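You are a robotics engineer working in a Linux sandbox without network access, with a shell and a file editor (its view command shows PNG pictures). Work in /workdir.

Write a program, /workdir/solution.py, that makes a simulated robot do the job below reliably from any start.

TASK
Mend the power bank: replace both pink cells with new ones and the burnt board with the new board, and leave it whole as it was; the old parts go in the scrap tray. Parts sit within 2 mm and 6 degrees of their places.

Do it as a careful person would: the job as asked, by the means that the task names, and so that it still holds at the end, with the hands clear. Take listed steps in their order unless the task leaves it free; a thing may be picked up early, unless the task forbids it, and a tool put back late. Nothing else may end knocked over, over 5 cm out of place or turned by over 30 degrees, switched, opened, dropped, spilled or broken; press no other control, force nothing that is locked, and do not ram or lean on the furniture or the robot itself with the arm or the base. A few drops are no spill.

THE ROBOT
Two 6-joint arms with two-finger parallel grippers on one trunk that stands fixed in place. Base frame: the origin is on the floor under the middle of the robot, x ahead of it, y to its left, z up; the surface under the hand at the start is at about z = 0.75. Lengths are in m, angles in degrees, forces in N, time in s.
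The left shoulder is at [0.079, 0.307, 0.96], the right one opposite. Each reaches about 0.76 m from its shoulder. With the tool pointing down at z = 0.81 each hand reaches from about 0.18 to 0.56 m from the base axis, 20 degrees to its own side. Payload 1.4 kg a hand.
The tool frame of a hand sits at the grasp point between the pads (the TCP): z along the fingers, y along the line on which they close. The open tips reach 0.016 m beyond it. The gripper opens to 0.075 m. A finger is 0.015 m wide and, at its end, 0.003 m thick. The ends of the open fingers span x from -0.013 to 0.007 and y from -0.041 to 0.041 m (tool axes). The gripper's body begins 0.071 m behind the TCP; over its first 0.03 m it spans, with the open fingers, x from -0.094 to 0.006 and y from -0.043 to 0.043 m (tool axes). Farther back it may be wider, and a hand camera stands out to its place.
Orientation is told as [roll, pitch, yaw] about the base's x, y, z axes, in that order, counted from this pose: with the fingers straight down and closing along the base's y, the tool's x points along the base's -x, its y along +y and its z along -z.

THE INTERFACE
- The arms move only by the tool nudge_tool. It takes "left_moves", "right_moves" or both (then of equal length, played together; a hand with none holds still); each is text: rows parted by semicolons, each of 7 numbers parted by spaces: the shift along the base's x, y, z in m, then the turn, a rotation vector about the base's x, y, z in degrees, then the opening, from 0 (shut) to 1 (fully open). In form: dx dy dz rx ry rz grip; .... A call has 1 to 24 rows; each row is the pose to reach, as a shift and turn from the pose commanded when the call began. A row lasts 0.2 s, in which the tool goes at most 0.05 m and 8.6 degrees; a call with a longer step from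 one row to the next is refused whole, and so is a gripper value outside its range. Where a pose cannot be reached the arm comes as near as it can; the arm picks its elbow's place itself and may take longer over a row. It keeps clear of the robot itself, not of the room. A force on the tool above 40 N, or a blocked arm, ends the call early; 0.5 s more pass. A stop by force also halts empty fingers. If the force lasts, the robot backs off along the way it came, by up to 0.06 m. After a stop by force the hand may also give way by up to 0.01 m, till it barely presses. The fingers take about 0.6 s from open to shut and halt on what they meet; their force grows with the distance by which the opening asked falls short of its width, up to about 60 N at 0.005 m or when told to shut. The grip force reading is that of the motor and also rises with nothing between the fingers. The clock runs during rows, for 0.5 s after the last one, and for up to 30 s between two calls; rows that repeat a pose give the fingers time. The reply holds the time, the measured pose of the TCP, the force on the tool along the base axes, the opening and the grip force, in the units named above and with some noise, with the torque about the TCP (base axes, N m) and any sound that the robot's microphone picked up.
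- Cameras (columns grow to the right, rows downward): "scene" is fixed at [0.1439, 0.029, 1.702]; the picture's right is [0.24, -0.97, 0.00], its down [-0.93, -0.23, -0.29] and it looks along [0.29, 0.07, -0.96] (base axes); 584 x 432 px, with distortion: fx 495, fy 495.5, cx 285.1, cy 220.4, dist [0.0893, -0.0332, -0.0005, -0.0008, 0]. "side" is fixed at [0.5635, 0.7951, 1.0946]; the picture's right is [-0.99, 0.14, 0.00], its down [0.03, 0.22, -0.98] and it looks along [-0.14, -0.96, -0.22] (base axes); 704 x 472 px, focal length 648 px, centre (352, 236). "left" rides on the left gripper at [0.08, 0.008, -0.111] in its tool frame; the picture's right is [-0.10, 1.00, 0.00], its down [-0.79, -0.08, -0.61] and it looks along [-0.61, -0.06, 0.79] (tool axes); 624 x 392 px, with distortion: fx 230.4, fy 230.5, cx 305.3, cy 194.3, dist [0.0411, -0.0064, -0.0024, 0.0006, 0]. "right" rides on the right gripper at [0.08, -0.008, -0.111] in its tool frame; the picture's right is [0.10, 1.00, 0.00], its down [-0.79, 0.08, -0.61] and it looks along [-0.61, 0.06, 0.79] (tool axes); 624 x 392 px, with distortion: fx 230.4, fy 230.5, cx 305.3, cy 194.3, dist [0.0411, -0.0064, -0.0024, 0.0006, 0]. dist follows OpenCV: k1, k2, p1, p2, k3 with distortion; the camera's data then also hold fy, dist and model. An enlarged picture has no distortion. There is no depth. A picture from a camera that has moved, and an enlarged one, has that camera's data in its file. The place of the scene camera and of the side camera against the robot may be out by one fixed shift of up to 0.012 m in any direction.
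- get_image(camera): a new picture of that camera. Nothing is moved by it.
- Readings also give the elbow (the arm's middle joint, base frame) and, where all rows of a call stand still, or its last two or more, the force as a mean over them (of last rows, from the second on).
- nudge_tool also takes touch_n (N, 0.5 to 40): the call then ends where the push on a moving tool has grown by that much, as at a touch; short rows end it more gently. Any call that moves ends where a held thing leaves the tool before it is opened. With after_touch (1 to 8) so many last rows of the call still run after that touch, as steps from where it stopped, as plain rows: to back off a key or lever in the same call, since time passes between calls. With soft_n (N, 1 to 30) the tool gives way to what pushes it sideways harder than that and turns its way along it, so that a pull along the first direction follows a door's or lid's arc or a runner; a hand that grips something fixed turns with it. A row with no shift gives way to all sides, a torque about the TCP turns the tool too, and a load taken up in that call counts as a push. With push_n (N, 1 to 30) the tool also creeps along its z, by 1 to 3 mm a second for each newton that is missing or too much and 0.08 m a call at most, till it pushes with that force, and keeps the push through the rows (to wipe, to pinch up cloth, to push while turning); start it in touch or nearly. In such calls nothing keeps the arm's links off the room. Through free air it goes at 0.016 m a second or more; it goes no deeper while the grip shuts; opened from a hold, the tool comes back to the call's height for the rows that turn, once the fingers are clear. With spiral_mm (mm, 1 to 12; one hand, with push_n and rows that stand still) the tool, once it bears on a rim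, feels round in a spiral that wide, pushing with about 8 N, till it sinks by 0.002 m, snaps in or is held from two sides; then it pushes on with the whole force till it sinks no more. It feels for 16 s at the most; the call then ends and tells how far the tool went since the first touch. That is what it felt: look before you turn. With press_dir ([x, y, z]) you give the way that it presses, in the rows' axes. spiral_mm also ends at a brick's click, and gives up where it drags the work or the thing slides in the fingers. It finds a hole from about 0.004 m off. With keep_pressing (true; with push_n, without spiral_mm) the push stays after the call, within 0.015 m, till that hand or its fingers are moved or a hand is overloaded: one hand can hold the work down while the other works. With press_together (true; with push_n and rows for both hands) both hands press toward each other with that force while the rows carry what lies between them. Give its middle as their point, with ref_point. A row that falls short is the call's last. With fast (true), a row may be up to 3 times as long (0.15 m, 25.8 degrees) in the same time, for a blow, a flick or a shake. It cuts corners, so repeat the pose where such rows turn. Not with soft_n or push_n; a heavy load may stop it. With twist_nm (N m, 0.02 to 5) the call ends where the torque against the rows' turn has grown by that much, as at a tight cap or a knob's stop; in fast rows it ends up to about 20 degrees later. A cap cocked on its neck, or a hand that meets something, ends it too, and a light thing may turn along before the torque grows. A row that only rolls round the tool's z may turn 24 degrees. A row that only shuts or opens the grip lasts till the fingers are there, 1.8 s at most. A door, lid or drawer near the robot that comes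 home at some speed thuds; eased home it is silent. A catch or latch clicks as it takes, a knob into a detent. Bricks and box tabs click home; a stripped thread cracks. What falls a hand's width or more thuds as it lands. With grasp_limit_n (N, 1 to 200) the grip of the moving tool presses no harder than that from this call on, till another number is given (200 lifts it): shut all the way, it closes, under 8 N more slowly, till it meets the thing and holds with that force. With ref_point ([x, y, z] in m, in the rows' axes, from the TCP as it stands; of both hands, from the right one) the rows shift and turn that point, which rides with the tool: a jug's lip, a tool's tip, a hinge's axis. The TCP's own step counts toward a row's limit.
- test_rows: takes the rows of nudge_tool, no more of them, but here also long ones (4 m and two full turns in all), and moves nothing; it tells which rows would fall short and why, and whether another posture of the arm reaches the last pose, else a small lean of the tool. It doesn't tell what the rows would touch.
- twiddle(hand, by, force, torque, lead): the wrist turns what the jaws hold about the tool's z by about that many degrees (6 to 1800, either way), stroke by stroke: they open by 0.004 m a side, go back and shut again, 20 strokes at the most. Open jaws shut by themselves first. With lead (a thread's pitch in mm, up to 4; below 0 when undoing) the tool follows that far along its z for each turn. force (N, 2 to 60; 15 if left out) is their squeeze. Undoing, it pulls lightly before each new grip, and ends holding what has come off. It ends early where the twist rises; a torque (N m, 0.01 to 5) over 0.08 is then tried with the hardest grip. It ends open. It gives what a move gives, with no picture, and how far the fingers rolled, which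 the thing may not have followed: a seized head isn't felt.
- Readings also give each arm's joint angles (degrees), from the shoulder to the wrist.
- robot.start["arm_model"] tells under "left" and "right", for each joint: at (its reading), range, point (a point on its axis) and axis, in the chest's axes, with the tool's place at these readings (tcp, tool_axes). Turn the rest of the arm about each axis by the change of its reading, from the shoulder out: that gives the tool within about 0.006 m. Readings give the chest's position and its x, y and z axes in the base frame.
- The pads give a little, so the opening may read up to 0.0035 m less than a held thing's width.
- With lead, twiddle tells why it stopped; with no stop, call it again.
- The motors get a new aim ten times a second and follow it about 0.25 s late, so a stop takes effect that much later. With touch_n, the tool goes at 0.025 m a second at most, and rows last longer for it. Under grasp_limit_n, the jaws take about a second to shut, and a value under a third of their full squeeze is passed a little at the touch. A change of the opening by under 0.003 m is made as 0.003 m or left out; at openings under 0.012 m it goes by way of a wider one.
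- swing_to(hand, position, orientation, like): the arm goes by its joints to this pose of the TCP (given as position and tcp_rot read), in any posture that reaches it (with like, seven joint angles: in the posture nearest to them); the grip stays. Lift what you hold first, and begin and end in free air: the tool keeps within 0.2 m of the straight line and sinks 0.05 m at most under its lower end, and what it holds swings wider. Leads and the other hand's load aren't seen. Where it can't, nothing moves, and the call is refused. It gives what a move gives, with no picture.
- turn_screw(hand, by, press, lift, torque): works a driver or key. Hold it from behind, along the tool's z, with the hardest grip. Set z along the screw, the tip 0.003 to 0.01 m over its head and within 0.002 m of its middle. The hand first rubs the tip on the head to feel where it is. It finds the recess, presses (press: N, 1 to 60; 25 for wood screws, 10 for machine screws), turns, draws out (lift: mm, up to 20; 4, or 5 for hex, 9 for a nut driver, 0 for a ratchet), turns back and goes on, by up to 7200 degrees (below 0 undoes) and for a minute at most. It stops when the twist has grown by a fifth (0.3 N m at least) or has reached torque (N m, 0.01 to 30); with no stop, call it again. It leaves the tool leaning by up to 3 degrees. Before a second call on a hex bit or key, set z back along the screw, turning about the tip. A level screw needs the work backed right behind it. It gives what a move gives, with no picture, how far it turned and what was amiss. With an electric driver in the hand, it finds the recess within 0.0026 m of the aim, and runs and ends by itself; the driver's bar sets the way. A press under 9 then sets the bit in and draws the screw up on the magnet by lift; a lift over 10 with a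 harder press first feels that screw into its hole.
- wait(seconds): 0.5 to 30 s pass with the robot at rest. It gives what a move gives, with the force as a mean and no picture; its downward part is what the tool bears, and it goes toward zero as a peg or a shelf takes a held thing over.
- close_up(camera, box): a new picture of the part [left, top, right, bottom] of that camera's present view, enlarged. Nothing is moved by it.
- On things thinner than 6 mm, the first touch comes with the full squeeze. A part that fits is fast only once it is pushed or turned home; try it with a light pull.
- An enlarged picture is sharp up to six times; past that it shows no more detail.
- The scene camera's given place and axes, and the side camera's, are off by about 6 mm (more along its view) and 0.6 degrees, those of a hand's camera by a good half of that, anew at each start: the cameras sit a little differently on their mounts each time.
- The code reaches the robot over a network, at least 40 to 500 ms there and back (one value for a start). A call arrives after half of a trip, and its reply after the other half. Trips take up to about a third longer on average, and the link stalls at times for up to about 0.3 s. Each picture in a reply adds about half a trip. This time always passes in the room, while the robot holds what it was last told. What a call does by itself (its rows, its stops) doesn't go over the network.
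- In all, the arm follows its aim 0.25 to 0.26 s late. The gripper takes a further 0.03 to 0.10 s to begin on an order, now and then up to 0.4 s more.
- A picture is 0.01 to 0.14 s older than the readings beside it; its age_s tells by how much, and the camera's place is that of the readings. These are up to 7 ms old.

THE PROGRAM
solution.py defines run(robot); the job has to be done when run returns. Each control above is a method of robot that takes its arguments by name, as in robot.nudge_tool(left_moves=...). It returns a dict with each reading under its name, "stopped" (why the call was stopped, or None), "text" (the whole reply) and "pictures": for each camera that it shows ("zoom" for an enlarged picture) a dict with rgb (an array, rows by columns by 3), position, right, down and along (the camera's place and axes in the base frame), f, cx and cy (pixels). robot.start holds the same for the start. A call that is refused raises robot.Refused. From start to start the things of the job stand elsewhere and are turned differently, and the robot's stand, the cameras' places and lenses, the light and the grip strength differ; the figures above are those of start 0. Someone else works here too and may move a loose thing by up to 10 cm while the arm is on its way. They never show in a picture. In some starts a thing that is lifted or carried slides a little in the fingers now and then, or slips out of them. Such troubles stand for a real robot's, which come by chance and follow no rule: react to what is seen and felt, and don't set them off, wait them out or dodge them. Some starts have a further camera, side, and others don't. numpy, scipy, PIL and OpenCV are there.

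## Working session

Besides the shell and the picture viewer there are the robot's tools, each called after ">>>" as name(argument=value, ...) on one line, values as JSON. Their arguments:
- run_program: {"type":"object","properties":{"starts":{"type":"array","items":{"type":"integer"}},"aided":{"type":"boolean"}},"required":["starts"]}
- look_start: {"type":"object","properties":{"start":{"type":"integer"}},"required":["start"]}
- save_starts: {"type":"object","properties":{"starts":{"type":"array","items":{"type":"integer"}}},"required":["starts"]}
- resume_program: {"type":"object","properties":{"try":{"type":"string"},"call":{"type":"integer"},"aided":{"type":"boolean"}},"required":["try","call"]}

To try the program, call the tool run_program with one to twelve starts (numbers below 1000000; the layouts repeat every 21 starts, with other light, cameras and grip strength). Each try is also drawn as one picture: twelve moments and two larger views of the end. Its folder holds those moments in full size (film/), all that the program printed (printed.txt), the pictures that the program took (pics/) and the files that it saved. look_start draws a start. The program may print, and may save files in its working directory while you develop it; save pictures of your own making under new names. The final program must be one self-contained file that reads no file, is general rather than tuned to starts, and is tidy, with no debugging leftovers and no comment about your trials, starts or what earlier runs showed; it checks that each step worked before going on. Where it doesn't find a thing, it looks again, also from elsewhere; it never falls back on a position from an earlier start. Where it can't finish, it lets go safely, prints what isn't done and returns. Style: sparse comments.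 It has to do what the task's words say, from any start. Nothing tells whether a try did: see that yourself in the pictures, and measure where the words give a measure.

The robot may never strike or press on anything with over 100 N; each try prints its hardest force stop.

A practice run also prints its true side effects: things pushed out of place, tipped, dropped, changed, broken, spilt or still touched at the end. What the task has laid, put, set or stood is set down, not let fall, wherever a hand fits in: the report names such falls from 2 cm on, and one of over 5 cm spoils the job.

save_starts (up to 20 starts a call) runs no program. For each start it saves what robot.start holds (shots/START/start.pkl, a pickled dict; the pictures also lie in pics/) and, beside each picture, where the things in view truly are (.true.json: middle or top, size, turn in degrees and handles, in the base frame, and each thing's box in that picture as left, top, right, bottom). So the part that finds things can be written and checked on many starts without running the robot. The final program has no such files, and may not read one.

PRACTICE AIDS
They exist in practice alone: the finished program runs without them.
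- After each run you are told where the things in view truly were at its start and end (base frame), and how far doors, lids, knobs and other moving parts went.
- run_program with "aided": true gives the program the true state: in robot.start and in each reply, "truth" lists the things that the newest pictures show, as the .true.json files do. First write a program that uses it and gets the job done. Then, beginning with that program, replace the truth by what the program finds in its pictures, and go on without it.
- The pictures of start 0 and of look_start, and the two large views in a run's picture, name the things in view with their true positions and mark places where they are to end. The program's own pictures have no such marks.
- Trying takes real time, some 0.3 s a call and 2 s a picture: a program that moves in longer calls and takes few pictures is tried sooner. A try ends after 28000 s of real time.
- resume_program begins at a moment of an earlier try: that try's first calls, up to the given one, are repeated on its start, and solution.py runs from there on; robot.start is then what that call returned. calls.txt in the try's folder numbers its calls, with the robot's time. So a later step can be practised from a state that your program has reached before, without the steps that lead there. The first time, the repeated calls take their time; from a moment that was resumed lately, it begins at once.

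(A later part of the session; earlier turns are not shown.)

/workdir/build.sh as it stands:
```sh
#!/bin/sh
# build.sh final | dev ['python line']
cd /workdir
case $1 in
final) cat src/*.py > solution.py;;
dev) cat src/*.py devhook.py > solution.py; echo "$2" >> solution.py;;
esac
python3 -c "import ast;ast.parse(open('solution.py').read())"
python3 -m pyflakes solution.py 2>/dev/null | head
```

```bash
cd /workdir/src && cat g_room.py h_plan.py
```

```text
# ---------------------------------------------------------------- room to move

BENCH, STEP = ((0.1, 0.9), (-0.64, 0.64)), 4 * MM
UNSEEN, MAT, WHITE, OTHER = range(4)
CHEST = block((-150, 160), (-400, 400), (800, 893))
# Balls that fill the hand: x, y, z, radius and the gap each likes to keep, in mm. A finger's y counts from its pad.
FINGER = np.array([(-1, 1.5, 12, 4, 5), (-1, 2.5, 3, 5.5, 5), (-12, 2.5, 4, 5.5, 5), (-2, 3.5, -10, 7, 6),
                   (-23, 3.5, -8, 7, 6), (-5, 6, -26, 10, 8), (-33, 6, -22, 10, 8), (-8, 10, -44, 13, 12),
                   (-45, 10, -36, 13, 12), (-10, 11, -60, 14, 15), (-45, 11, -58, 14, 15), (-78, 11, -56, 14, 15)])
PALM = np.array([(x, y, -84, 21, 20) for x in (-76, -44, -12) for y in (-30, 0, 30)]
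                + [(-40, 0, -120, 32, 20), (-44, 0, -166, 45, 20), (20, 0, -105, 18, 20), (52, 0, -110, 18, 20),
                   (90, 0, -119, 25, 20)])
FINGERS = 2 * len(FINGER)


def balls(hand, q, opening):
    """Centres, radii and wanted gaps of the balls that fill an arm, for each posture."""
    T, places, axes = links(hand, q)
    finger = FINGER + (0, opening / 2, 0, 0, 0)
    own = np.vstack([finger, finger * (1, -1, 1, 1, 1), PALM]) * MM
    wrist = [places[..., 4, :] + side * 0.05 * axes[..., 4, :] for side in (1, -1)]
    limbs = [places[..., i, :] * (1 - t) + places[..., i + 1, :] * t for i in (1, 2) for t in (0.4, 0.6, 0.8, 1.0)]
    centres = np.concatenate([apply(T, own[:, :3]), np.stack(wrist + limbs, -2)], -2)
    return centres, np.r_[own[:, 3], [0.035] * 2, [0.045] * 8], np.r_[own[:, 4], [0.02] * 10]


def squeeze(gaps, wanted):
    """Cost of the tightest gap: 0 with room to spare, 4 at a touch, and 2 more for each mm of overlap."""
    return (4 * ramp(gaps / wanted, 1, 0) ** 2 + 2 * np.maximum(0, -gaps) / MM).max(-1)


def column_gap(level, rise):
    """Distance to an upright body, from the signed distances to its outline and to its top."""
    return np.hypot(np.maximum(level, 0), np.maximum(rise, 0)) + np.minimum(np.maximum(level, rise), 0)


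def outline_gap(P, T, low, high):
    """Level signed distance to a box that lies about flat at T."""
    d = np.abs((P[..., :2] - T[:2, 3]) @ turn(2, yaw_of(T))[:2, :2] - (low + high)[:2] / 2) - (high - low)[:2] / 2
    return column_gap(d[..., 0], d[..., 1])


def clash(first, second):
    """Cost of nearness for each posture of one arm's balls against each of another's."""
    (A, a, wanted_a), (B, b, wanted_b) = first, second
    square = (A * A).sum(-1)[:, None, :, None] + (B * B).sum(-1)[:, None, :] - 2 * (A[:, None] @ B.transpose(0, 2, 1))
    gaps = np.sqrt(np.maximum(square, 0)) - a[:, None] - b
    return squeeze(gaps.reshape(len(A), len(B), -1), (wanted_a[:, None] + wanted_b).ravel() * 0.6)


def wide(mask, width):
    """The parts of a mask that are at least so wide."""
    disc = cv2.getStructuringElement(cv2.MORPH_ELLIPSE, (round(width / STEP) | 1,) * 2)
    return cv2.morphologyEx(mask.astype(np.uint8), cv2.MORPH_OPEN, disc) > 0


def signed_gap(mask):
    inside, outside = (cv2.distanceTransform(m.astype(np.uint8), cv2.DIST_L2, 5) for m in (mask, ~mask))
    return np.clip(outside - inside, -200, 200) * STEP


def hull_of(mask):
    filled = np.zeros(mask.shape, np.uint8)
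    return cv2.fillConvexPoly(filled, cv2.convexHull(np.argwhere(mask)[:, ::-1].astype(np.int32)), 1) > 0


class Room:
    """The bench as the scene camera shows it: bare mat, clutter, what lies beyond, and the tall bottle."""

    def __init__(self, sight):
        self.sight = sight
        self.ground = grid(*BENCH, TABLE, STEP)
        self.labels, self.layers, self.bottle, self.glimpses = None, [], None, []
        self.bare = self.brink = None

    def chart(self, view):
        """Label an overview of the scene camera; the things that are tracked count as bare mat."""
        r, b, light = np.moveaxis(tones(cv2.GaussianBlur(view.rgb, (0, 0), 1.3)) - view.mat, -1, 0)
        labels = np.full(r.shape, OTHER, np.uint8)
        labels[HUES["white"](r, b, light) > 0.5] = WHITE
        shade = np.clip(-light, 0, 1)
        labels[(np.hypot(r + 0.02 * shade, b - 0.03 * shade) < 0.075) & (light > -1.1) & (light < 0.45)] = MAT

        def cover(corners, label):
            cv2.fillConvexPoly(labels, cv2.convexHull(view.project(corners).round().astype(np.int32)), label)

        for thing in self.sight.things:
            if not thing.lost:
                spans = np.c_[thing.shape.low / MM - 6, thing.shape.high / MM + (6, 6, 0)]
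                cover(apply(self.sight.where(thing), block(*spans).corners), MAT)
        cover(CHEST.corners, UNSEEN)
        for arm in self.sight.arms.values():
            for centre, radius in zip(*balls(arm.hand, arm.q, arm.width)[:2]):
                if view.shows(centre, -200):
                    size = (radius + 0.02) * view.f[0] / ((centre - view.eye) @ view.T[:3, 2])
                    cv2.circle(labels, tuple(int(v) for v in view.project(centre)), int(size), UNSEEN, -1)
        self.labels = labels
        self.refresh()

    def labelled(self, height):
        lens, P = self.sight.lens("scene"), self.ground + height * UP
        u = np.clip(lens.project(P).round().astype(int), 0, lens.size - 1)
        return np.where(lens.shows(P), self.labels[u[..., 1], u[..., 0]], UNSEEN)

    def refresh(self):
        """Lay the labels onto the bench, by the latest knowledge of the cameras."""
        ground = self.labelled(0)
        regions, _ = ndimage.label(wide(~wide(~wide(ground == MAT, 0.012), 0.012), 0.028))
        if not regions.any():
            raise Trouble("the bench is not to be seen")
        mat = regions == 1 + np.bincount(regions.ravel())[1:].argmax()
        bench = hull_of(mat)
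        aisle = hull_of(mat | ((self.ground[..., 0] < 0.17) & (np.abs(self.ground[..., 1]) < 0.4)))
        clutter = bench & ~mat & (ground != UNSEEN)
        plates = wide(~wide(ground != WHITE, 0.03), 0.04)
        bulky = wide(~mat & ~plates & (ground != UNSEEN) & (bench | ~aisle) & wide(self.labelled(0.06) != MAT, 0.012), 0.052)
        self.layers = [(signed_gap(clutter), 0.006, 0.3), (signed_gap(bulky), 0.072, 0.6),
                       (signed_gap(~aisle) + 0.02, 0.17, 0.06)]
        self.bare, self.brink = -signed_gap(mat), -signed_gap(bench)

    def seek_bottle(self, views):
        votes = sum(ndimage.gaussian_filter(bottle_votes(view, self.ground), 3) for view in views)
        votes = votes * (self.bare < 0.02) * (self.ground[..., 0] > 0.2)
        self.bottle = self.ground.reshape(-1, 3)[votes.argmax()] if votes.max() > 0.15 else None

    def at(self, layer, P):
        index = np.moveaxis((P[..., :2] - self.ground[0, 0, :2]) / STEP, -1, 0)
        return ndimage.map_coordinates(layer, index, order=1, mode="nearest")

    def boxes(self, skip):
        """Pose, corners and top of each box that the things on the bench fill."""
        for thing in self.sight.things:
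            if not (thing.arm or thing.lost or thing.seat or thing in skip):
                T = self.sight.where(thing)
                for low, high in thing.shape.bulk:
                    yield T, low, high, T[2, 3] + high[2]

    def crowding(self, P, radius, wanted, skip=(), extra=()):
        """Cost of each set of balls against the bench and all that stands on it."""
        bottom = P[..., 2] - radius
        cost = squeeze(bottom - TABLE, np.where(radius > 0.015, wanted, 0.5 * MM))
        cost += squeeze(CHEST.distance(P) - radius, wanted)
        low = (bottom < TABLE + 0.1).reshape(-1, len(radius)).any(0)
        if low.any():
            Q = P[..., low, :]
            cost += np.max([0 * cost] + [squeeze(column_gap(outline_gap(Q, *box), Q[..., 2] - top) - radius[low], wanted[low])
                                         for *box, top in itertools.chain(self.boxes(skip), extra)], axis=0)
        for layer, height, weight in self.layers:
            cost += weight * squeeze(column_gap(self.at(layer, P), P[..., 2] - TABLE - height) - radius, wanted)
        if self.bottle is not None:
            level = np.linalg.norm(P[..., :2] - self.bottle[:2], axis=-1)
            gaps = np.minimum(column_gap(level - 0.055, P[..., 2] - 1.02), column_gap(level - 0.03, P[..., 2] - 1.07))
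            cost += 2 * squeeze(gaps - radius, 0.03)
        return cost

    def cost(self, arm, T, opening, skip=(), extra=()):
        """How awkward each of these tool poses is for an arm, leaving the other arm aside."""
        q = ik(arm.hand, T.reshape(-1, 4, 4))
        cost = posture_cost(q - arm.error)
        fair = np.flatnonzero(cost < 60)
        for some in np.array_split(fair, 1 + len(fair) // 2000):
            if len(some):
                cost[some] += self.crowding(*balls(arm.hand, q[some], opening), skip, extra)
        return cost.reshape(T.shape[:-2])

    def berth(self, thing, poses, wanted=0.03):
        """Cost of laying a thing at each of these poses on the mat."""
        low, high = thing.shape.low, thing.shape.high
        sides = [np.linspace(low[i], high[i], 2 + int((high[i] - low[i]) / 0.02)) for i in (0, 1)]
        P = apply(poses, [(x, y, 0) for x in sides[0] for y in sides[1]])
        gaps = self.at(self.bare, P)
        for *box, _ in self.boxes([thing]):
            gaps = np.minimum(gaps, outline_gap(P, *box))
        return squeeze(gaps - 6 * MM, wanted) + squeeze(self.at(self.brink, P) - 0.015, 0.05)

    def way(self, arm, end):
        """The postures along the freest way from where an arm stands to the posture end."""
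        start, other = arm.q, next(a for a in self.sight.arms.values() if a is not arm)
        t = np.linspace(0, 1, 25)

        def paths(vias, rise):
            knots = np.array([start, *vias, end])
            spans = np.r_[0, np.cumsum(np.abs(np.diff(knots, axis=0)).max(1) + 5)]
            q = np.stack([np.interp(t * spans[-1], spans, column) for column in knots.T], -1)
            T = fk(arm.hand, q)
            T[:, 2, 3] = np.interp(t * spans[-1], spans, fk(arm.hand, knots)[:, 2, 3]) + rise * ramp(0.5 - abs(t - 0.5), 0, 0.2)
            return ik(arm.hand, T)

        def best(options):
            q = np.array([paths(*option) for option in options])
            T = fk(arm.hand, q)
            body = balls(arm.hand, q.reshape(-1, 6), max(arm.width, arm.opening))
            cost = self.crowding(*body) + clash(body, balls(other.hand, other.q[None], other.width))[:, 0]
            cost = cost.reshape(len(q), -1) + 0.4 * posture_cost(q - arm.error)
            total = np.abs(np.diff(q, axis=1)).max(2).sum(1) / 150
            if arm.load:
                P = apply(T @ arm.load.in_hand, arm.load.shape.corners)
                cost += self.crowding(P, np.zeros(P.shape[-2]), np.full(P.shape[-2], 0.015))
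                total += 15 * T[..., 2, 3].max(1)
            i = (total + cost.max(1) + 3 * cost.mean(1)).argmin()
            return q[i], cost[i].max() - cost[i, [0, -1]].max(), options[i]

        high = [np.r_[q[0], PARK[1:5], q[5]] for q in (start, end)]
        path, excess, option = best([([], rise) for rise in (0, 0.02, 0.05, 0.1)] + [(high[:1], 0), (high[1:], 0), (high, 0)])
        if excess > 2:
            random = np.random.default_rng(0)
            vias = start + random.uniform(0, 1, (80, 6)) * (end - start) + random.normal(0, 14, (80, 6))
            path, excess, _ = best([option] + [([via], 0) for via in vias])
        if excess > 40:
            raise Trouble("the %s arm has no free way" % arm.hand)
        return path[1:]


# ---------------------------------------------------------------- choosing hands, grips and places

# Per kind, in mm: where the fingertips take it along x, how much that shifts with the hand turned about,
# the height of their lowest corner, the opening to come in with, and the width between the pads.
GRIPS = {"case": (8, 0, 2.5, 73, 57), "lid": (0, 0, 6, 75, 57), "clip": (0, 0, 7, 64, 50),
         "cell": (0, -5, -3.2, 31, 17), "board": (-0.5, 2.5, 2.5, 56, 43)}
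TILTS = np.array([-40, -35, -30, -25, -18, -10, 0, 10, 20])
HOPELESS = 45


def fingertips(x, z, orientation):
    return pose((x * MM, 0, z * MM)) @ orientation @ DOWN @ pose((0, 0, -TIP * MM))


def grasps(kind):
    """Tool poses in a thing's frame with their costs; in the first half the camera is on the side of -x."""
    x, shift, low = GRIPS[kind][:3]
    poses = [fingertips(x + side * shift, low + max(-4 * math.sin(tilt * DEG), 6 * math.sin(tilt * DEG)),
                        turn(2, 90 - 90 * side) @ turn(1, tilt)) for side in (1, -1) for tilt in TILTS]
    return np.array(poses), np.tile(((TILTS + 18) / 14) ** 2, 2)


def holds():
    """Ways to lean the shut fingers on the dark end of the case, with their costs."""
    ways = [(bearing, lean, roll) for bearing in range(-90, 91, 30) for lean in (25, 35, 45, 55)
            for roll in (90, -90, 180, 0) if roll or lean <= 35]
    return (np.array([fingertips(48, 27, turn(2, b) @ turn(1, lean) @ turn(2, roll)) for b, lean, roll in ways]),
            np.array([(b / 70) ** 2 + ((lean - 38) / 18) ** 2 + (abs(roll) != 90) for b, lean, roll in ways]))


class Leg:
    """One carry: which arm, its grasp and the roll of a cell under it, where to, and how the other arm holds the case."""

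    def __init__(self, cost, arm, grasp, roll, target, last, hold):
        self.cost, self.arm, self.grasp, self.roll = cost, arm, grasp, roll
        self.target, self.last, self.hold = target, last, hold


class Planner:
    def __init__(self, sight, room):
        self.sight, self.room, self.case = sight, room, sight.case
        self.arms = list(sight.arms.values())
        self.holds, self.hold_costs = holds()

    def other(self, arm):
        return self.arms[arm is self.arms[0]]

    def table(self, arm, thing, poses, G, skip=(), slack=None):
        """Cost of each grasp of a thing at each of its poses."""
        opening, width = GRIPS[thing.kind][3:]
        return self.room.cost(arm, poses[:, None] @ G, opening if slack is None else min(opening, width + slack), [thing, *skip])

    def pulls(self, arm, thing, C, G):
        """Cost of pulling a part out of the case at C with each grasp, and the best hold for it."""
        holder, T = self.other(arm), C @ SEATS[thing.seat]
        cost = self.table(arm, thing, T[None], G, [self.case])[0]
        cost[(G[:, 0, 0] > 0) | (G[:, 0, 2] < -0.01)] += 2 * HOPELESS
        choice = np.zeros(len(G), int)
        fair = np.flatnonzero(cost < HOPELESS)
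        rising = (T, thing.shape.low, thing.shape.high, TABLE + 0.06)
        holding = self.hold_costs + self.room.cost(holder, C @ self.holds, 0, [self.case], [rising]) if len(fair) else []
        some = np.argsort(holding)[:25]
        for i in fair:
            worker = balls(arm.hand, ik(arm.hand, np.array([shifted(T @ G[i], UP * h) for h in (0, 0.03, 0.06)])), GRIPS[thing.kind][3])
            total = holding[some] + clash(worker, balls(holder.hand, ik(holder.hand, C @ self.holds[some]), 0)).max(0)
            cost[i] += total.min()
            choice[i] = some[total.argmin()]
        return cost, self.holds[choice]

    def spots(self, thing, count, wanted=0.03, pitch=0.02, yaws=24):
        """Good poses for a thing on the bare mat, with their costs."""
        P = grid((0.22, 0.64), (-0.26, 0.36), TABLE + (thing.kind == "cell") * 9 * MM, pitch).reshape(-1, 3)
        P = P[self.room.at(self.room.bare, P) > min(-thing.shape.low[:2])]
        poses = flat(P[:, :1], P[:, 1:2], P[:, 2:], np.arange(0, 360, 360 / yaws)).reshape(-1, 4, 4)
        cost = self.room.berth(thing, poses, wanted)
        keep = np.flatnonzero(cost < HOPELESS / 2)
        if len(keep) > count:
            keep = keep[np.argsort(cost[keep] + np.random.default_rng(0).uniform(0, 4, len(keep)))[:count]]
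        return poses[keep], cost[keep]

    def in_tray(self, thing, tray):
        """Poses for a part on the floor of the tray, with their costs."""
        P = grid((-0.033, 0.034), (-0.044, 0.045), 0.004 + (thing.kind == "cell") * 9 * MM, 0.011).reshape(-1, 3)
        poses = self.sight.where(tray) @ flat(P[:, :1], P[:, 1:2], P[:, 2:], np.arange(0, 360, 15)).reshape(-1, 4, 4)
        low, high = thing.shape.low, thing.shape.high
        P = apply(poses, [(x, y, 0) for x in np.linspace(low[0], high[0], 4) for y in np.linspace(low[1], high[1], 3)])
        cost = squeeze(-outline_gap(P, self.sight.where(tray), tray.shape.low, tray.shape.high) - 8 * MM, 6 * MM)
        for other in self.sight.things:
            if other.base is tray:
                gaps = outline_gap(P, self.sight.where(other), other.shape.low, other.shape.high)
                cost += np.minimum(squeeze(gaps - 2 * MM, 8 * MM), 12)
        keep = np.argsort(cost + np.random.default_rng(0).uniform(0, 2, len(cost)))[:150]
        return poses[keep], cost[keep]

    def leg(self, thing, poses, costs, seat=False, aside=False):
        """The first carry on the cheapest way to one of the poses, directly or by way of the mat."""
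        self.room.refresh()
        G, liking = grasps(thing.kind)
        rolls = turn(0, np.array([0, -10, 10, -20, 20] if thing.kind == "cell" else [0]))
        rolling = np.array([0, 1, 1, 4, 4][:len(rolls)])
        if not seat:
            poses, costs = (poses[:, None] @ rolls[:3]).reshape(-1, 4, 4), (costs[:, None] + rolling[:3]).ravel()

        def finish(arm, G):
            cost = self.table(arm, thing, poses, G, [self.case] if seat else [], 10) + costs[:, None]
            return cost + seat * (3 * (G[:, 0, 0] > 0) + 40 * np.maximum(0, -G[:, 0, 2]))

        firsts = []
        if thing.arm:
            firsts.append((thing.arm, inv(thing.in_hand)[None], np.zeros(1), rolls[:1], [None]))
        for arm in self.arms if not thing.arm else []:
            if thing.seat:
                cost, hold = self.pulls(arm, thing, self.sight.where(self.case), G)
                firsts.append((arm, G, cost + liking, rolls[[0] * len(G)], hold))
            else:
                cost = self.table(arm, thing, self.sight.where(thing) @ rolls, G) + rolling[:, None]
                firsts.append((arm, G, cost.min(0) + liking, rolls[cost.argmin(0)], [None] * len(G)))

        def cheapest(targets, onward, last):
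            legs = []
            for arm, first, cost, roll, hold in firsts:
                fair = np.flatnonzero(cost <= min(cost.min() + 15, 2 * HOPELESS))
                if len(fair) and len(targets):
                    total = onward(arm, first[fair]) + cost[fair]
                    m, k = np.unravel_index(total.argmin(), total.shape)
                    legs.append(Leg(total[m, k], arm, first[fair[k]], roll[fair[k]], targets[m], last, hold[fair[k]]))
            return legs

        legs = [] if aside else cheapest(poses, finish, True)
        if min([leg.cost for leg in legs], default=math.inf) > 12:
            spots, berth = self.spots(thing, 500)
            berth = berth + 8 * np.linalg.norm(spots[:, :2, 3] - poses[0, :2, 3], axis=1) + (0 if aside else 9)
            berth += np.min([(self.table(arm, thing, spots, G) + finish(arm, G).min(0) + liking).min(1) for arm in self.arms], axis=0)
            legs += cheapest(spots, lambda arm, G: self.table(arm, thing, spots, G, (), 10) + berth[:, None], False)
        leg = min(legs, key=lambda leg: leg.cost, default=None)
        if leg is None or leg.cost > 2 * HOPELESS:
            raise Trouble("no hand can take the %s where it has to go" % thing.name)
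        return leg

    def station_cost(self, C, parts):
        """Cost of the hardest of these pulls with the case at C."""
        return max(min((self.pulls(arm, part, C, G)[0] + liking).min() for arm in self.arms)
                   for part in parts for G, liking in [grasps(part.kind)])

    def station(self, parts):
        """A better place for the case, if the parts are hard to pull where it lies."""
        self.room.refresh()
        here = self.sight.where(self.case)
        present = self.station_cost(here, parts)
        if present < 13:
            return None
        poses, cost = self.spots(self.case, 4000, 0.015, 0.015, 36)
        G, liking = grasps("case")
        cost += np.min([(posture_cost(arm.joints_for(poses[:, None] @ G)) + self.table(arm, self.case, here[None], G) + liking).min(1)
                        for arm in self.arms], axis=0) / 2
        cost += 10 * np.linalg.norm(poses[:, :2, 3] - here[:2, 3], axis=1) + 2 * (1 - poses[:, :3, 0] @ here[:3, 0])
        reach = np.min([sum(posture_cost(arm.joints_for(poses @ SEATS[part.seat] @ grasps(part.kind)[0][4])) for part in parts) / len(parts)
                        + (posture_cost(self.other(arm).joints_for(poses[:, None] @ self.holds[::5])) + self.hold_costs[::5]).min(1)
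                        for arm in self.arms], axis=0)
        best, tried = (present - 5, None), []
        for i in np.argsort(cost + reach):
            if len(tried) == 25 or cost[i] + reach[i] > best[0]:
                break
            if all(norm(gap(poses[i], T) * (1, 1, 0, 0, 0, 0.08)) > 0.025 for T in tried):
                tried.append(poses[i])
                total = cost[i] + self.station_cost(poses[i], parts)
                if total < best[0]:
                    best = total, poses[i]
        return best[1]
```

```bash
cd /workdir/src && cat i_job.py ../devhook.py
```

```text
# ---------------------------------------------------------------- the job

WHOLE = (0.17, 0.76), (-0.38, 0.45)
LOOKOUTS = np.array([(5, -20, 88, 84, 90, 100), (30, -15, 88, 84, 90, 0), (35, -15, 88, 84, 90, 100)], float)


class Job:
    def __init__(self, robot):
        self.sight = Sight(robot)
        self.room = Room(self.sight)
        self.planner = Planner(self.sight, self.room)
        self.case, self.link, self.arms = self.sight.case, self.sight.link, self.planner.arms
        self.tray = Thing("scrap tray", "tray", TRAY)
        self.lid, self.clip = Thing("lid", "lid", LID), Thing("cell clip", "clip", CLIP)
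        self.old = {"left cell": Thing("pink cell", "cell", OLD_CELL), "right cell": Thing("pink cell", "cell", OLD_CELL),
                    "board": Thing("burnt board", "board", OLD_BOARD)}
        self.new = {"left cell": Thing("new cell", "cell", NEW_CELL), "right cell": Thing("new cell", "cell", NEW_CELL),
                    "board": Thing("new board", "board", NEW_BOARD)}
        for seat, part in {"lid": self.lid, "clip": self.clip, **self.old}.items():
            part.rides(self.case, SEATS[seat], seat)
            self.sight.things.append(part)
        self.home = self.station = self.holder = None
        self.finger_views = dict.fromkeys(HANDS, 0)

    # ---- getting about

    def go(self, arm, q):
        arm.glide(list(self.room.way(arm, q) - arm.error))

    def park(self, arm):
        if not arm.load and np.abs(arm.aim - PARK).max() > 3:
            self.go(arm, PARK + arm.error)

    def travel(self, arm, T):
        other = self.planner.other(arm)
        if other is not self.holder:
            self.park(other)
        self.go(arm, ik(arm.hand, T))

    def study_fingers(self, arm):
        if not arm.load and self.finger_views[arm.hand] < 3:
            self.finger_views[arm.hand] += self.sight.see_fingers(arm)

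    # ---- finding things

    def survey(self):
        for arm in self.arms:
            arm.settle()
            self.study_fingers(arm)
            arm.glide([np.r_[arm.joints[0], PARK[1:5], arm.joints[5]]])
        for arm in self.arms:
            arm.opening = 25
            arm.glide([PARK])
            self.study_fingers(arm)
        scene = self.sight.overview("scene")
        if not self.sight.spot(scene, self.case, WHOLE):
            self.find(self.case)
        wanted = [self.tray, *self.new.values()]
        for thing in wanted:
            self.sight.spot(scene, thing, WHOLE)
        views = [scene]
        for arm in self.arms:
            views.append(self.sight.overview(arm.hand))
            arm.glide([LOOKOUTS[0]])
            for thing in (self.case, self.tray):
                if not thing.lost and self.sight.lens(arm.hand).shows(self.sight.where(thing)[:3, 3], 20):
                    self.sight.look(arm.hand, thing)
            view = self.sight.overview(arm.hand)
            for thing in wanted:
                if thing.lost:
                    self.sight.spot(view, thing, WHOLE)
            arm.glide([PARK])
        for view in views:
            view.T = self.sight.placed(view.camera, view.given)
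        self.room.chart(scene)
        self.room.seek_bottle(views)

    def viewpoints(self):
        """Cameras to look with, one after another: as they stand, with the arms out of the way, then from elsewhere."""
        yield from (arm.hand for arm in self.arms if arm.T[2, 3] < 1.0)
        for arm in self.arms:
            self.park(arm)
        yield "scene"
        for q, arm in itertools.product(LOOKOUTS, self.arms):
            if not arm.load:
                arm.glide([q])
                yield arm.hand
                arm.glide([PARK])

    def find(self, thing):
        windows = [WHOLE]
        if thing in self.sight.things:
            windows.insert(0, [(v - 0.16, v + 0.16) for v in self.sight.where(thing)[:2, 3]])
        for window in windows:
            for camera in self.viewpoints():
                if self.sight.spot(self.sight.overview(camera), thing, window):
                    return
        raise Trouble("the %s cannot be found" % thing.name)

    def check(self, arm, thing, stray=0.2):
        if not self.sight.look(arm.hand, thing, stray):
            raise Missing(thing)

    # ---- single steps

    def approach(self, arm, goal, watch):
        """Come to 30 mm over goal(), which follows what the hand's camera learns of the thing watched."""
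        heights = [110, 60] if watch and self.sight.doubt(arm.hand, watch) > 7 * MM else [60]
        self.travel(arm, arm.above(goal(), heights[0]))
        self.study_fingers(arm)
        for height in heights + [30]:
            if height != heights[0]:
                arm.move(arm.above(goal(), height))
            if watch:
                self.check(arm, watch, 3 if height == heights[0] else 0.3)

    def descend(self, arm, goal, watch, stops, looks=()):
        for height in stops:
            arm.creep(arm.above(goal(), height))
            if height in looks:
                self.sight.look(arm.hand, watch)

    def rise(self, arm, height):
        arm.move(arm.above(arm.T, height))

    def close_on(self, arm, thing, leg):
        watch = thing.base if thing.seat else thing

        def goal():
            return self.sight.where(thing) @ leg.roll @ leg.grasp

        opening, width = GRIPS[thing.kind][3:]
        arm.opening = opening
        self.approach(arm, goal, watch)
        self.descend(arm, goal, watch, (23, 17, 11, 7, 4, 2, 0), (17, 7))
        for _ in range(3):
            if norm(gap(goal(), arm.T)[:3]) > 1.2 * MM:
                arm.creep(goal())
        in_hand = inv(arm.T) @ self.sight.where(thing) @ leg.roll
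        arm.grip(0)
        if not -3 < arm.width - width < 4:
            arm.grip(opening)
            raise Trouble("the fingers missed the %s" % thing.name)
        return nudged(inv(leg.grasp), gap(in_hand, inv(leg.grasp)) * (1, 0, 1, 0, 1, 0))

    def check_load(self, arm):
        thing = arm.load
        return self.sight.measure_held(self.sight.snap(arm.hand, apply(self.sight.where(thing), thing.shape.corners), 0.008), thing)

    def pick_up(self, thing, leg):
        in_hand = self.close_on(leg.arm, thing, leg)
        thing.taken(leg.arm, in_hand)
        self.rise(leg.arm, 45)
        self.check_load(leg.arm)

    def hold_case(self, arm, hold):
        def goal():
            return self.sight.where(self.case) @ hold

        arm.opening = 0
        self.approach(arm, goal, self.case)
        self.descend(arm, goal, self.case, (18, 9, 3, -2, -5))
        self.holder = arm
        arm.unpressed = arm.joints
        arm.press(-25 * UP)
        if abs(gap(arm.T, goal())[2]) > 0.015:
            raise Trouble("the hand missed the end of the case")

    def let_case_go(self):
        arm, self.holder = self.holder, None
        if arm:
            arm.glide([arm.unpressed], 0.012)
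            self.rise(arm, 50)

    def pull_out(self, part, leg):
        arm = leg.arm
        self.hold_case(self.planner.other(arm), leg.hold)
        in_hand = self.close_on(arm, part, leg)
        start, aim = arm.T, fk(arm.hand, arm.aim)
        self.link.heard = ""
        for lift in range(8, 81, 8):
            arm.glide([ik(arm.hand, arm.above(aim, lift))])
            if arm.T[2, 3] - start[2, 3] > 0.01:
                break
        if "pop" not in self.link.heard or arm.width < GRIPS[part.kind][4] - 5:
            arm.glide([ik(arm.hand, aim)], 0.012)
            arm.grip(GRIPS[part.kind][3])
            raise Trouble("the %s did not come loose" % part.name)
        part.taken(arm, in_hand)
        arm.move(arm.above(start, 45))
        self.let_case_go()
        self.check_load(arm)

    def release(self, arm):
        """Open a little with no force on the thing held."""
        arm.press(-2 * UP)
        arm.relax()
        arm.grip(arm.width + 10)

    def set_down(self, thing, target, base=None):
        arm = thing.arm
        offset = inv(self.sight.where(base)) @ target if base else target

        def goal():
            return (self.sight.where(base) @ offset if base else target) @ inv(thing.in_hand)

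        self.approach(arm, goal, base)
        self.descend(arm, goal, base, (20, 12, 6, 2, -2, -4))
        for _ in range(4):
            height = arm.T[2, 3]
            arm.press(-4 * UP)
            if arm.T[2, 3] > height - 1.5 * MM:
                break
        else:
            raise Trouble("nothing bears the %s there" % thing.name)
        T = self.sight.where(thing)
        self.release(arm)
        if base:
            thing.rides(base, inv(self.sight.where(base)) @ T)
        else:
            self.sight.note(thing, flat(*T[:2, 3], target[2, 3], yaw_of(T)), sigmas(2, 0.5, 0.3, 2))
        self.rise(arm, 50)
        if not base:
            self.check(arm, thing)

    def push_home(self, arm):
        self.link.heard = ""
        for force in (6, 12, 18, 25):
            arm.press(-force * UP)
            if "snap" in self.link.heard:
                return True
        return False

    def put_in(self, part, seat):
        arm = part.arm
        for shift in (0, -1.2, 1.2, -2.2):
            def goal():
                return self.sight.where(self.case) @ shifted(SEATS[seat], (shift * MM, 0, 0)) @ inv(part.in_hand)

            if shift == 0:
                self.approach(arm, goal, self.case)
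            else:
                arm.move(arm.above(goal(), 28))
                self.check(arm, self.case, 1)
            self.descend(arm, goal, self.case, (24, 19, 14, 10, 7, 4, 1, -2), (19, 10))
            if self.push_home(arm):
                break
            arm.press(-2 * UP)
            arm.relax()
        else:
            self.rise(arm, 40)
            raise Trouble("the %s does not snap in" % part.name)
        grasp = inv(part.in_hand)
        self.release(arm)
        part.rides(self.case, SEATS[seat], seat)
        self.sight.look(arm.hand, self.case, 1)
        for height in (6, 45):
            arm.move(arm.above(self.sight.where(part) @ grasp, height))
        self.check(arm, self.case, 1)

    # ---- what to do next

    def carry(self, thing, poses, costs=np.zeros(1), seat=None, base=None, aside=False):
        """Do the next part of bringing a thing to one of the poses; True once it is there."""
        leg = self.planner.leg(thing, poses, costs, seat is not None, aside)
        if thing.seat:
            self.pull_out(thing, leg)
        elif not thing.arm:
            self.pick_up(thing, leg)
        elif leg.last and seat:
            self.put_in(thing, seat)
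            return True
        else:
            self.set_down(thing, leg.target, base if leg.last else None)
            return leg.last
        return False

    def to_seat(self, part, seat, aside=False):
        return self.carry(part, (self.sight.where(self.case) @ SEATS[seat])[None], seat=seat, aside=aside)

    def known(self, *things):
        for thing in things:
            if thing.lost:
                self.find(thing)

    def step(self):
        """Take the next step; False when none is left."""
        self.known(self.case)
        seats = [seat for seat in self.old if self.old[seat].base is not self.tray or not self.new[seat].seat]
        covers = [part for part in (self.lid, self.clip) if part.seat or part.arm]
        if seats and self.station is None and not any(arm.load for arm in self.arms):
            parts = [part for part in self.sight.things if part.seat and part not in self.new.values()]
            if parts and (covers or self.old[seats[0]].seat):
                self.station = self.planner.station(parts)
                if self.home is None and self.station is not None:
                    self.home = self.sight.where(self.case)
        if self.station is not None:
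            if self.carry(self.case, self.station[None]):
                self.station = None
        elif seats and covers:
            self.to_seat(covers[0], covers[0].kind, aside=True)
        elif seats and self.old[seats[0]].base is not self.tray:
            part = self.old[seats[0]]
            self.known(part, self.tray)
            self.carry(part, *self.planner.in_tray(part, self.tray), base=self.tray)
        elif seats:
            self.known(self.new[seats[0]])
            self.to_seat(self.new[seats[0]], seats[0])
        elif not (self.clip.seat and self.lid.seat):
            part = self.lid if self.clip.seat else self.clip
            self.known(part)
            self.to_seat(part, part.kind)
        elif self.home is not None:
            if self.carry(self.case, self.home[None]):
                self.home = None
        else:
            return False
        return True

    def recover(self):
        """After a step that failed: take note of what has fallen, and lift the hands off the work."""
        for arm in self.arms:
            thing = arm.load
            if thing and arm.width < thing.width - 5:
                T = self.sight.where(thing)
                self.sight.note(thing, flat(*T[:2, 3], thing.rest, yaw_of(T)), sigmas(40, 3, 3, 30))
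                thing.lost = True
            if arm is not self.holder and arm.T[2, 3] < TABLE + 0.07:
                arm.relax()
                self.rise(arm, 60)
        self.let_case_go()

    def mend(self):
        self.survey()
        self.work()

    def work(self):
        failures = 0
        while failures < 12:
            try:
                if not self.step():
                    break
            except Trouble as trouble:
                print("Trouble:", trouble)
                failures += 1
                self.recover()
        for arm in self.arms:
            self.park(arm)


def run(robot):
    Job(robot).mend()


# ======== DEV ONLY
import pickle, os, time, sys, io, traceback
np.set_printoptions(precision=1, suppress=True, linewidth=170)
S6 = np.array([1e3] * 3 + [1 / DEG] * 3)
DEV = {"n": 0, "calls": 0, "pics": 0, "log": None, "t0": time.time()}
def L(*a):
    if DEV["log"] is None: DEV["log"] = open("log.txt", "w", 1)
    DEV["log"].write(" ".join(" ".join(str(x).split()) if isinstance(x, np.ndarray) else str(x) for x in a) + "\n")
def dev_draw(view, shape, T, hid):
    im = (255 * (np.clip(view.rgb[:, :, ::-1], 0, 255) / 255) ** .65).astype(np.uint8).copy()
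    rows = shape.outline(view, T, hid)
    if len(rows):
        n, found, clear = find_edges(view, T, rows, 2.5)
        u = view.project(apply(T, rows[:, :3])); miss = np.abs((n * (found - u)).sum(1))
        for a, m, c in zip(u, miss, clear):
            cv2.circle(im, tuple(int(v) for v in np.round(a * 8)), 8, (0, 255, 0) if m < 1.3 and c > .3 else (255, 0, 255), -1, cv2.LINE_AA, 3)
    return im
class Pick(pickle.Pickler):
    def persistent_id(self, o):
        if o is DEV.get("robot"): return "robot"
        if isinstance(o, type) and globals().get(o.__name__) is o and o.__module__ == __name__: return o.__name__
        if isinstance(o, Shape):
            for k, v in globals().items():
                if v is o: return k
class Unpick(pickle.Unpickler):
    def persistent_load(self, k): return DEV.get("robot") if k == "robot" else globals()[k]
def dump(o, f):
    with open(f, "wb") as h: Pick(h).dump(o)
def undump(f): return Unpick(open(f, "rb")).load()
_fit = fit
def fit(view, shape, T, prior, hidden_by=(), reach=3 * MM, swing=3.0):
    r = _fit(view, shape, T, prior, hidden_by, reach, swing)
    if not DEV.get("robot"): return r
    DEV["n"] += 1
    fr = sys._getframe(1)
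    if fr.f_code.co_name.startswith("<"): fr = fr.f_back
    th = fr.f_locals.get("thing"); name = fr.f_code.co_name.replace("measure_", "").replace("measure", "m") + ":" + (th.name if th else "")
    im = dev_draw(view, shape, r.T, hidden_by)
    cv2.putText(im, "%d %s %.2f" % (DEV["n"], name, r.merit), (3, 14), 0, .5, (0, 255, 255))
    cv2.imwrite("f%04d.jpg" % DEV["n"], im, [1, 80])
    L("    f%d" % DEV["n"], view.camera[0], name, "%.2f" % r.merit, r.count, (gap(r.T, T) * S6).round(1))
    if DEV.get("keep"):
        v = copy.copy(view); v.smooth = {}; v.rgb = cv2.imencode(".png", view.rgb.astype(np.uint8))[1]
        dump(dict(name=name, v=v, T0=T, T=r.T, prior=prior, reach=reach, swing=swing, h=list(hidden_by), shape=th and th.shape,
                  seats=[(t.shape, t.seat) for t in DEV["job"].sight.things if t.seat]), "f%04d.pkl" % DEV["n"])
    return r
_call = Link.call
def call(self, name, **a):
    r = _call(self, name, **a); DEV["calls"] += 1; DEV["pics"] += name in ("close_up", "get_image")
    if r.get("truth"): DEV["truth"] = r["truth"]
    known = ("stops so far", "clock", "left_", "right_", "chest", "left joints", "right joints")
    extra = [l for l in r.get("text", "").splitlines() if not l.startswith(known)] if name not in ("close_up", "get_image") else []
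    if name == "wait": L("    wait")
    if extra or r.get("stopped"): L("  >> c%d" % DEV["calls"], name, r.get("stopped") or "", *extra)
    return r
Link.call = call
def true(name): return [t for t in DEV.get("truth") or [] if t["name"] == name]
NAMES = {"power bank": "power bank case", "lid": "white power bank lid", "cell clip": "yellow cell clip", "new cell": "new green cell", "scrap tray": "red scrap tray"}
def true_of(th):
    p = DEV["job"].sight.where(th)[:3, 3]; ts = true(NAMES.get(th.name, th.name))
    return min(ts, key=lambda t: norm(p - t["centre"])) if ts else None
def true_off(th, seat):
    c, t = true_of(DEV["job"].case), true_of(th)
    if not (c and t): return ""
    mid = (th.shape.low + th.shape.high) / 2 * (0, 0, 1)
    return "TRUE %s yaw %d tilt %d" % (((apply(inv(flat(*c["centre"][:2], TABLE, c["yaw"])), t["centre"]) - apply(SEATS[seat], mid)) * 1e3).round(0), wrap(t["yaw"] - c["yaw"]), t["tilt"])
def say(x):
    if isinstance(x, Thing): return x.name
    if isinstance(x, Arm): return x.hand
    if isinstance(x, Leg): return "[%s cost %.1f %s tilt %.0f roll %.0f %s %s %.0f]" % (x.arm.hand, x.cost, "AB"[int(x.grasp[0, 0] > 0)], np.degrees(np.arcsin(x.grasp[0, 2] * np.sign(x.grasp[0, 0]))), np.degrees(np.arctan2(x.roll[2, 1], x.roll[1, 1])), "last" if x.last else "mat", (x.target[:2, 3] * 1e3).round(), yaw_of(x.target))
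    return x if isinstance(x, str) else ""
def logged(cls, name):
    f = getattr(cls, name)
    def g(self, *a, **k):
        if DEV.get("robot"): L("%s c%d" % (name.upper(), DEV["calls"]), *map(say, a))
        try: return f(self, *a, **k)
        except Trouble as e:
            if not getattr(e, "told", 0): L("  !! c%d" % DEV["calls"], e); e.told = 1
            raise
    setattr(cls, name, g)
for n in ("find", "pick_up", "pull_out", "hold_case", "set_down", "put_in", "recover", "nudge_home"):
    if hasattr(Job, n): logged(Job, n)
def load_off(arm):
    s = DEV["job"].sight; th = arm.load
    if not th: return ""
    seat = min(SEATS, key=lambda k: norm(gap(s.where(s.case) @ SEATS[k], s.where(th))[:3]) + (th.kind not in k))
    g = gap(inv(s.where(s.case)) @ s.where(th), SEATS[seat]) * S6
    return g if norm(g[:3]) < 30 else "z %.1f" % ((s.where(th)[2, 3] - TABLE) * 1e3)
_press = Arm.press
def press(self, force, step=0.012):
    z = self.T; a = load_off(self); _press(self, force, step); L("  press %.0f" % -force[2], a, "->", load_off(self) if self.load else gap(self.T, z) * S6)
Arm.press = press
_grip = Arm.grip
def grip(self, o): _grip(self, o); L("  grip %.0f -> %.1f" % (o, self.width))
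Arm.grip = grip
_descend = Job.descend
def descend(self, arm, goal, *a, **k):
    _descend(self, arm, goal, *a, **k); G = goal(); e = gap(arm.T, G) * S6; R = turn(2, yaw_of(G @ DOWN))[:3, :3]
    L("  down", np.r_[e[:3] @ R, e[3:] @ R], "q", arm.joints.round(0), "F", arm.force)
Job.descend = descend
_way = Room.way
def way(self, arm, end):
    p = _way(self, arm, end)
    if DEV.get("robot"): L("  way", arm.hand, "cost %.1f" % self.crowding(*balls(arm.hand, p, arm.opening)).max(), "top %.0f" % ((fk(arm.hand, p)[:, 2, 3].max() - TABLE) * 1e3))
    return p
Room.way = way
_put = Job.put_in
def put_in(self, part, seat):
    try: _put(self, part, seat)
    finally: L("  ", true_off(part, seat))
Job.put_in = put_in
_step = Job.step
def save_state(job, f):
    job.link.now.pop("pictures", None); job.link.now.pop("truth", None)
    for v in job.sight.lenses.values(): v.rgb = None; v.smooth = {}
    dump(job, f)
def step(self):
    save_state(self, "s%04d.pkl" % DEV["calls"])
    if DEV.get("until") and DEV["until"](self): return False
    return _step(self)
Job.step = step
def report(job):
    for th in job.sight.things:
        if not th.lost:
            t = true_of(th); T = job.sight.where(th)
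            L("AT", th.name, th.seat or "", (T[:3, 3] * 1e3).round(), round(yaw_of(T)), *(("err", (T[:2, 3] - t["centre"][:2]) * 1e3, round(wrap(yaw_of(T) - t["yaw"]))) if t else ()))
    L("BOTTLE", None if job.room.bottle is None else job.room.bottle * 1e3)
    print("calls", DEV["calls"], "pics", DEV["pics"], "real %.0f cpu %.0f" % (time.time() - DEV["t0"], time.process_time()))
def run(robot):
    DEV["robot"] = robot; DEV["truth"] = robot.start.get("truth")
    try:
        if DEV.get("resume"):
            job = DEV["job"] = undump(DEV["resume"]); job.link.now.update(robot.start); DEV["calls"] = int(DEV["resume"][-8:-4]); job.work()
        else:
            job = DEV["job"] = Job(robot); job.mend()
    except Exception:
        L(traceback.format_exc()); print(traceback.format_exc()[-400:])
    report(job)
```

```bash
cd /workdir && ./build.sh dev 'DEV["keep"]=1'
```

```text
(no output)
```

>>> run_program(starts=[9], aided=true)

```text
start 9: the program ran to its end; ended at 897 s after 701 calls; force stops 0; side effects: none; picture: runs/032_start9/film.png
truly, at the start (base frame, m): power bank case middle [0.412, -0.057, 0.763], turned -92.0 degrees; new board middle [0.439, 0.094, 0.766], turned -70.0 degrees; new green cell middle [0.559, -0.13, 0.759], turned 34.0 degrees; new green cell middle [0.282, 0.107, 0.759], turned -116.0 degrees; white power bank lid middle [0.412, -0.043, 0.768], turned -92.0 degrees; burnt board middle [0.413, -0.006, 0.763], turned -92.0 degrees; scrap tray top [0.405, -0.215, 0.754], turned -90.0 degrees; red scrap tray middle [0.405, -0.215, 0.765], turned -90.0 degrees; white spares tray middle [0.414, 0.128, 0.756], turned -70.0 degrees; large water bottle middle [0.638, -0.371, 0.907], turned -50.0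 degrees; blue bottle cap middle [0.638, -0.371, 1.061], turned -50.0 degrees; warmer switch middle [0.587, 0.064, 0.783], slid to -0.0 (shut 0.0, open 0.016)
truly, at the end (base frame, m): power bank case middle [0.416, -0.053, 0.763], turned -92.0 degrees; new board middle [0.418, -0.002, 0.763], turned -93.0 degrees; new green cell middle [0.432, -0.053, 0.763], turned -92.0 degrees; new green cell middle [0.399, -0.052, 0.763], turned -93.0 degrees; white power bank lid middle [0.416, -0.039, 0.768], turned -92.0 degrees; pink cell middle [0.39, -0.231, 0.763], turned -76.0 degrees; pink cell middle [0.437, -0.234, 0.763], turned -61.0 degrees; burnt board middle [0.446, -0.221, 0.77], turned -66.0 degrees; scrap tray top [0.412, -0.225, 0.754], turned -91.0 degrees; blue bottle cap middle [0.638, -0.371, 1.061], turned -50.0 degrees; red scrap tray middle [0.412, -0.225, 0.765], turned -91.0 degrees; antistatic brush middle [0.518, 0.499, 0.804], turned -86.0 degrees; clear beaker middle [0.595, 0.405, 0.853], turned -90.0 degrees; large water bottle middle [0.638, -0.371, 0.907], turned -50.0 degrees
truly, parts that move: warmer switch slides from 0 (shut) to 16 (open) mm: -0 at the start, -0 to -0 on the way, -0 at the end
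calls 701 pics 201 real 677 cpu 67
```

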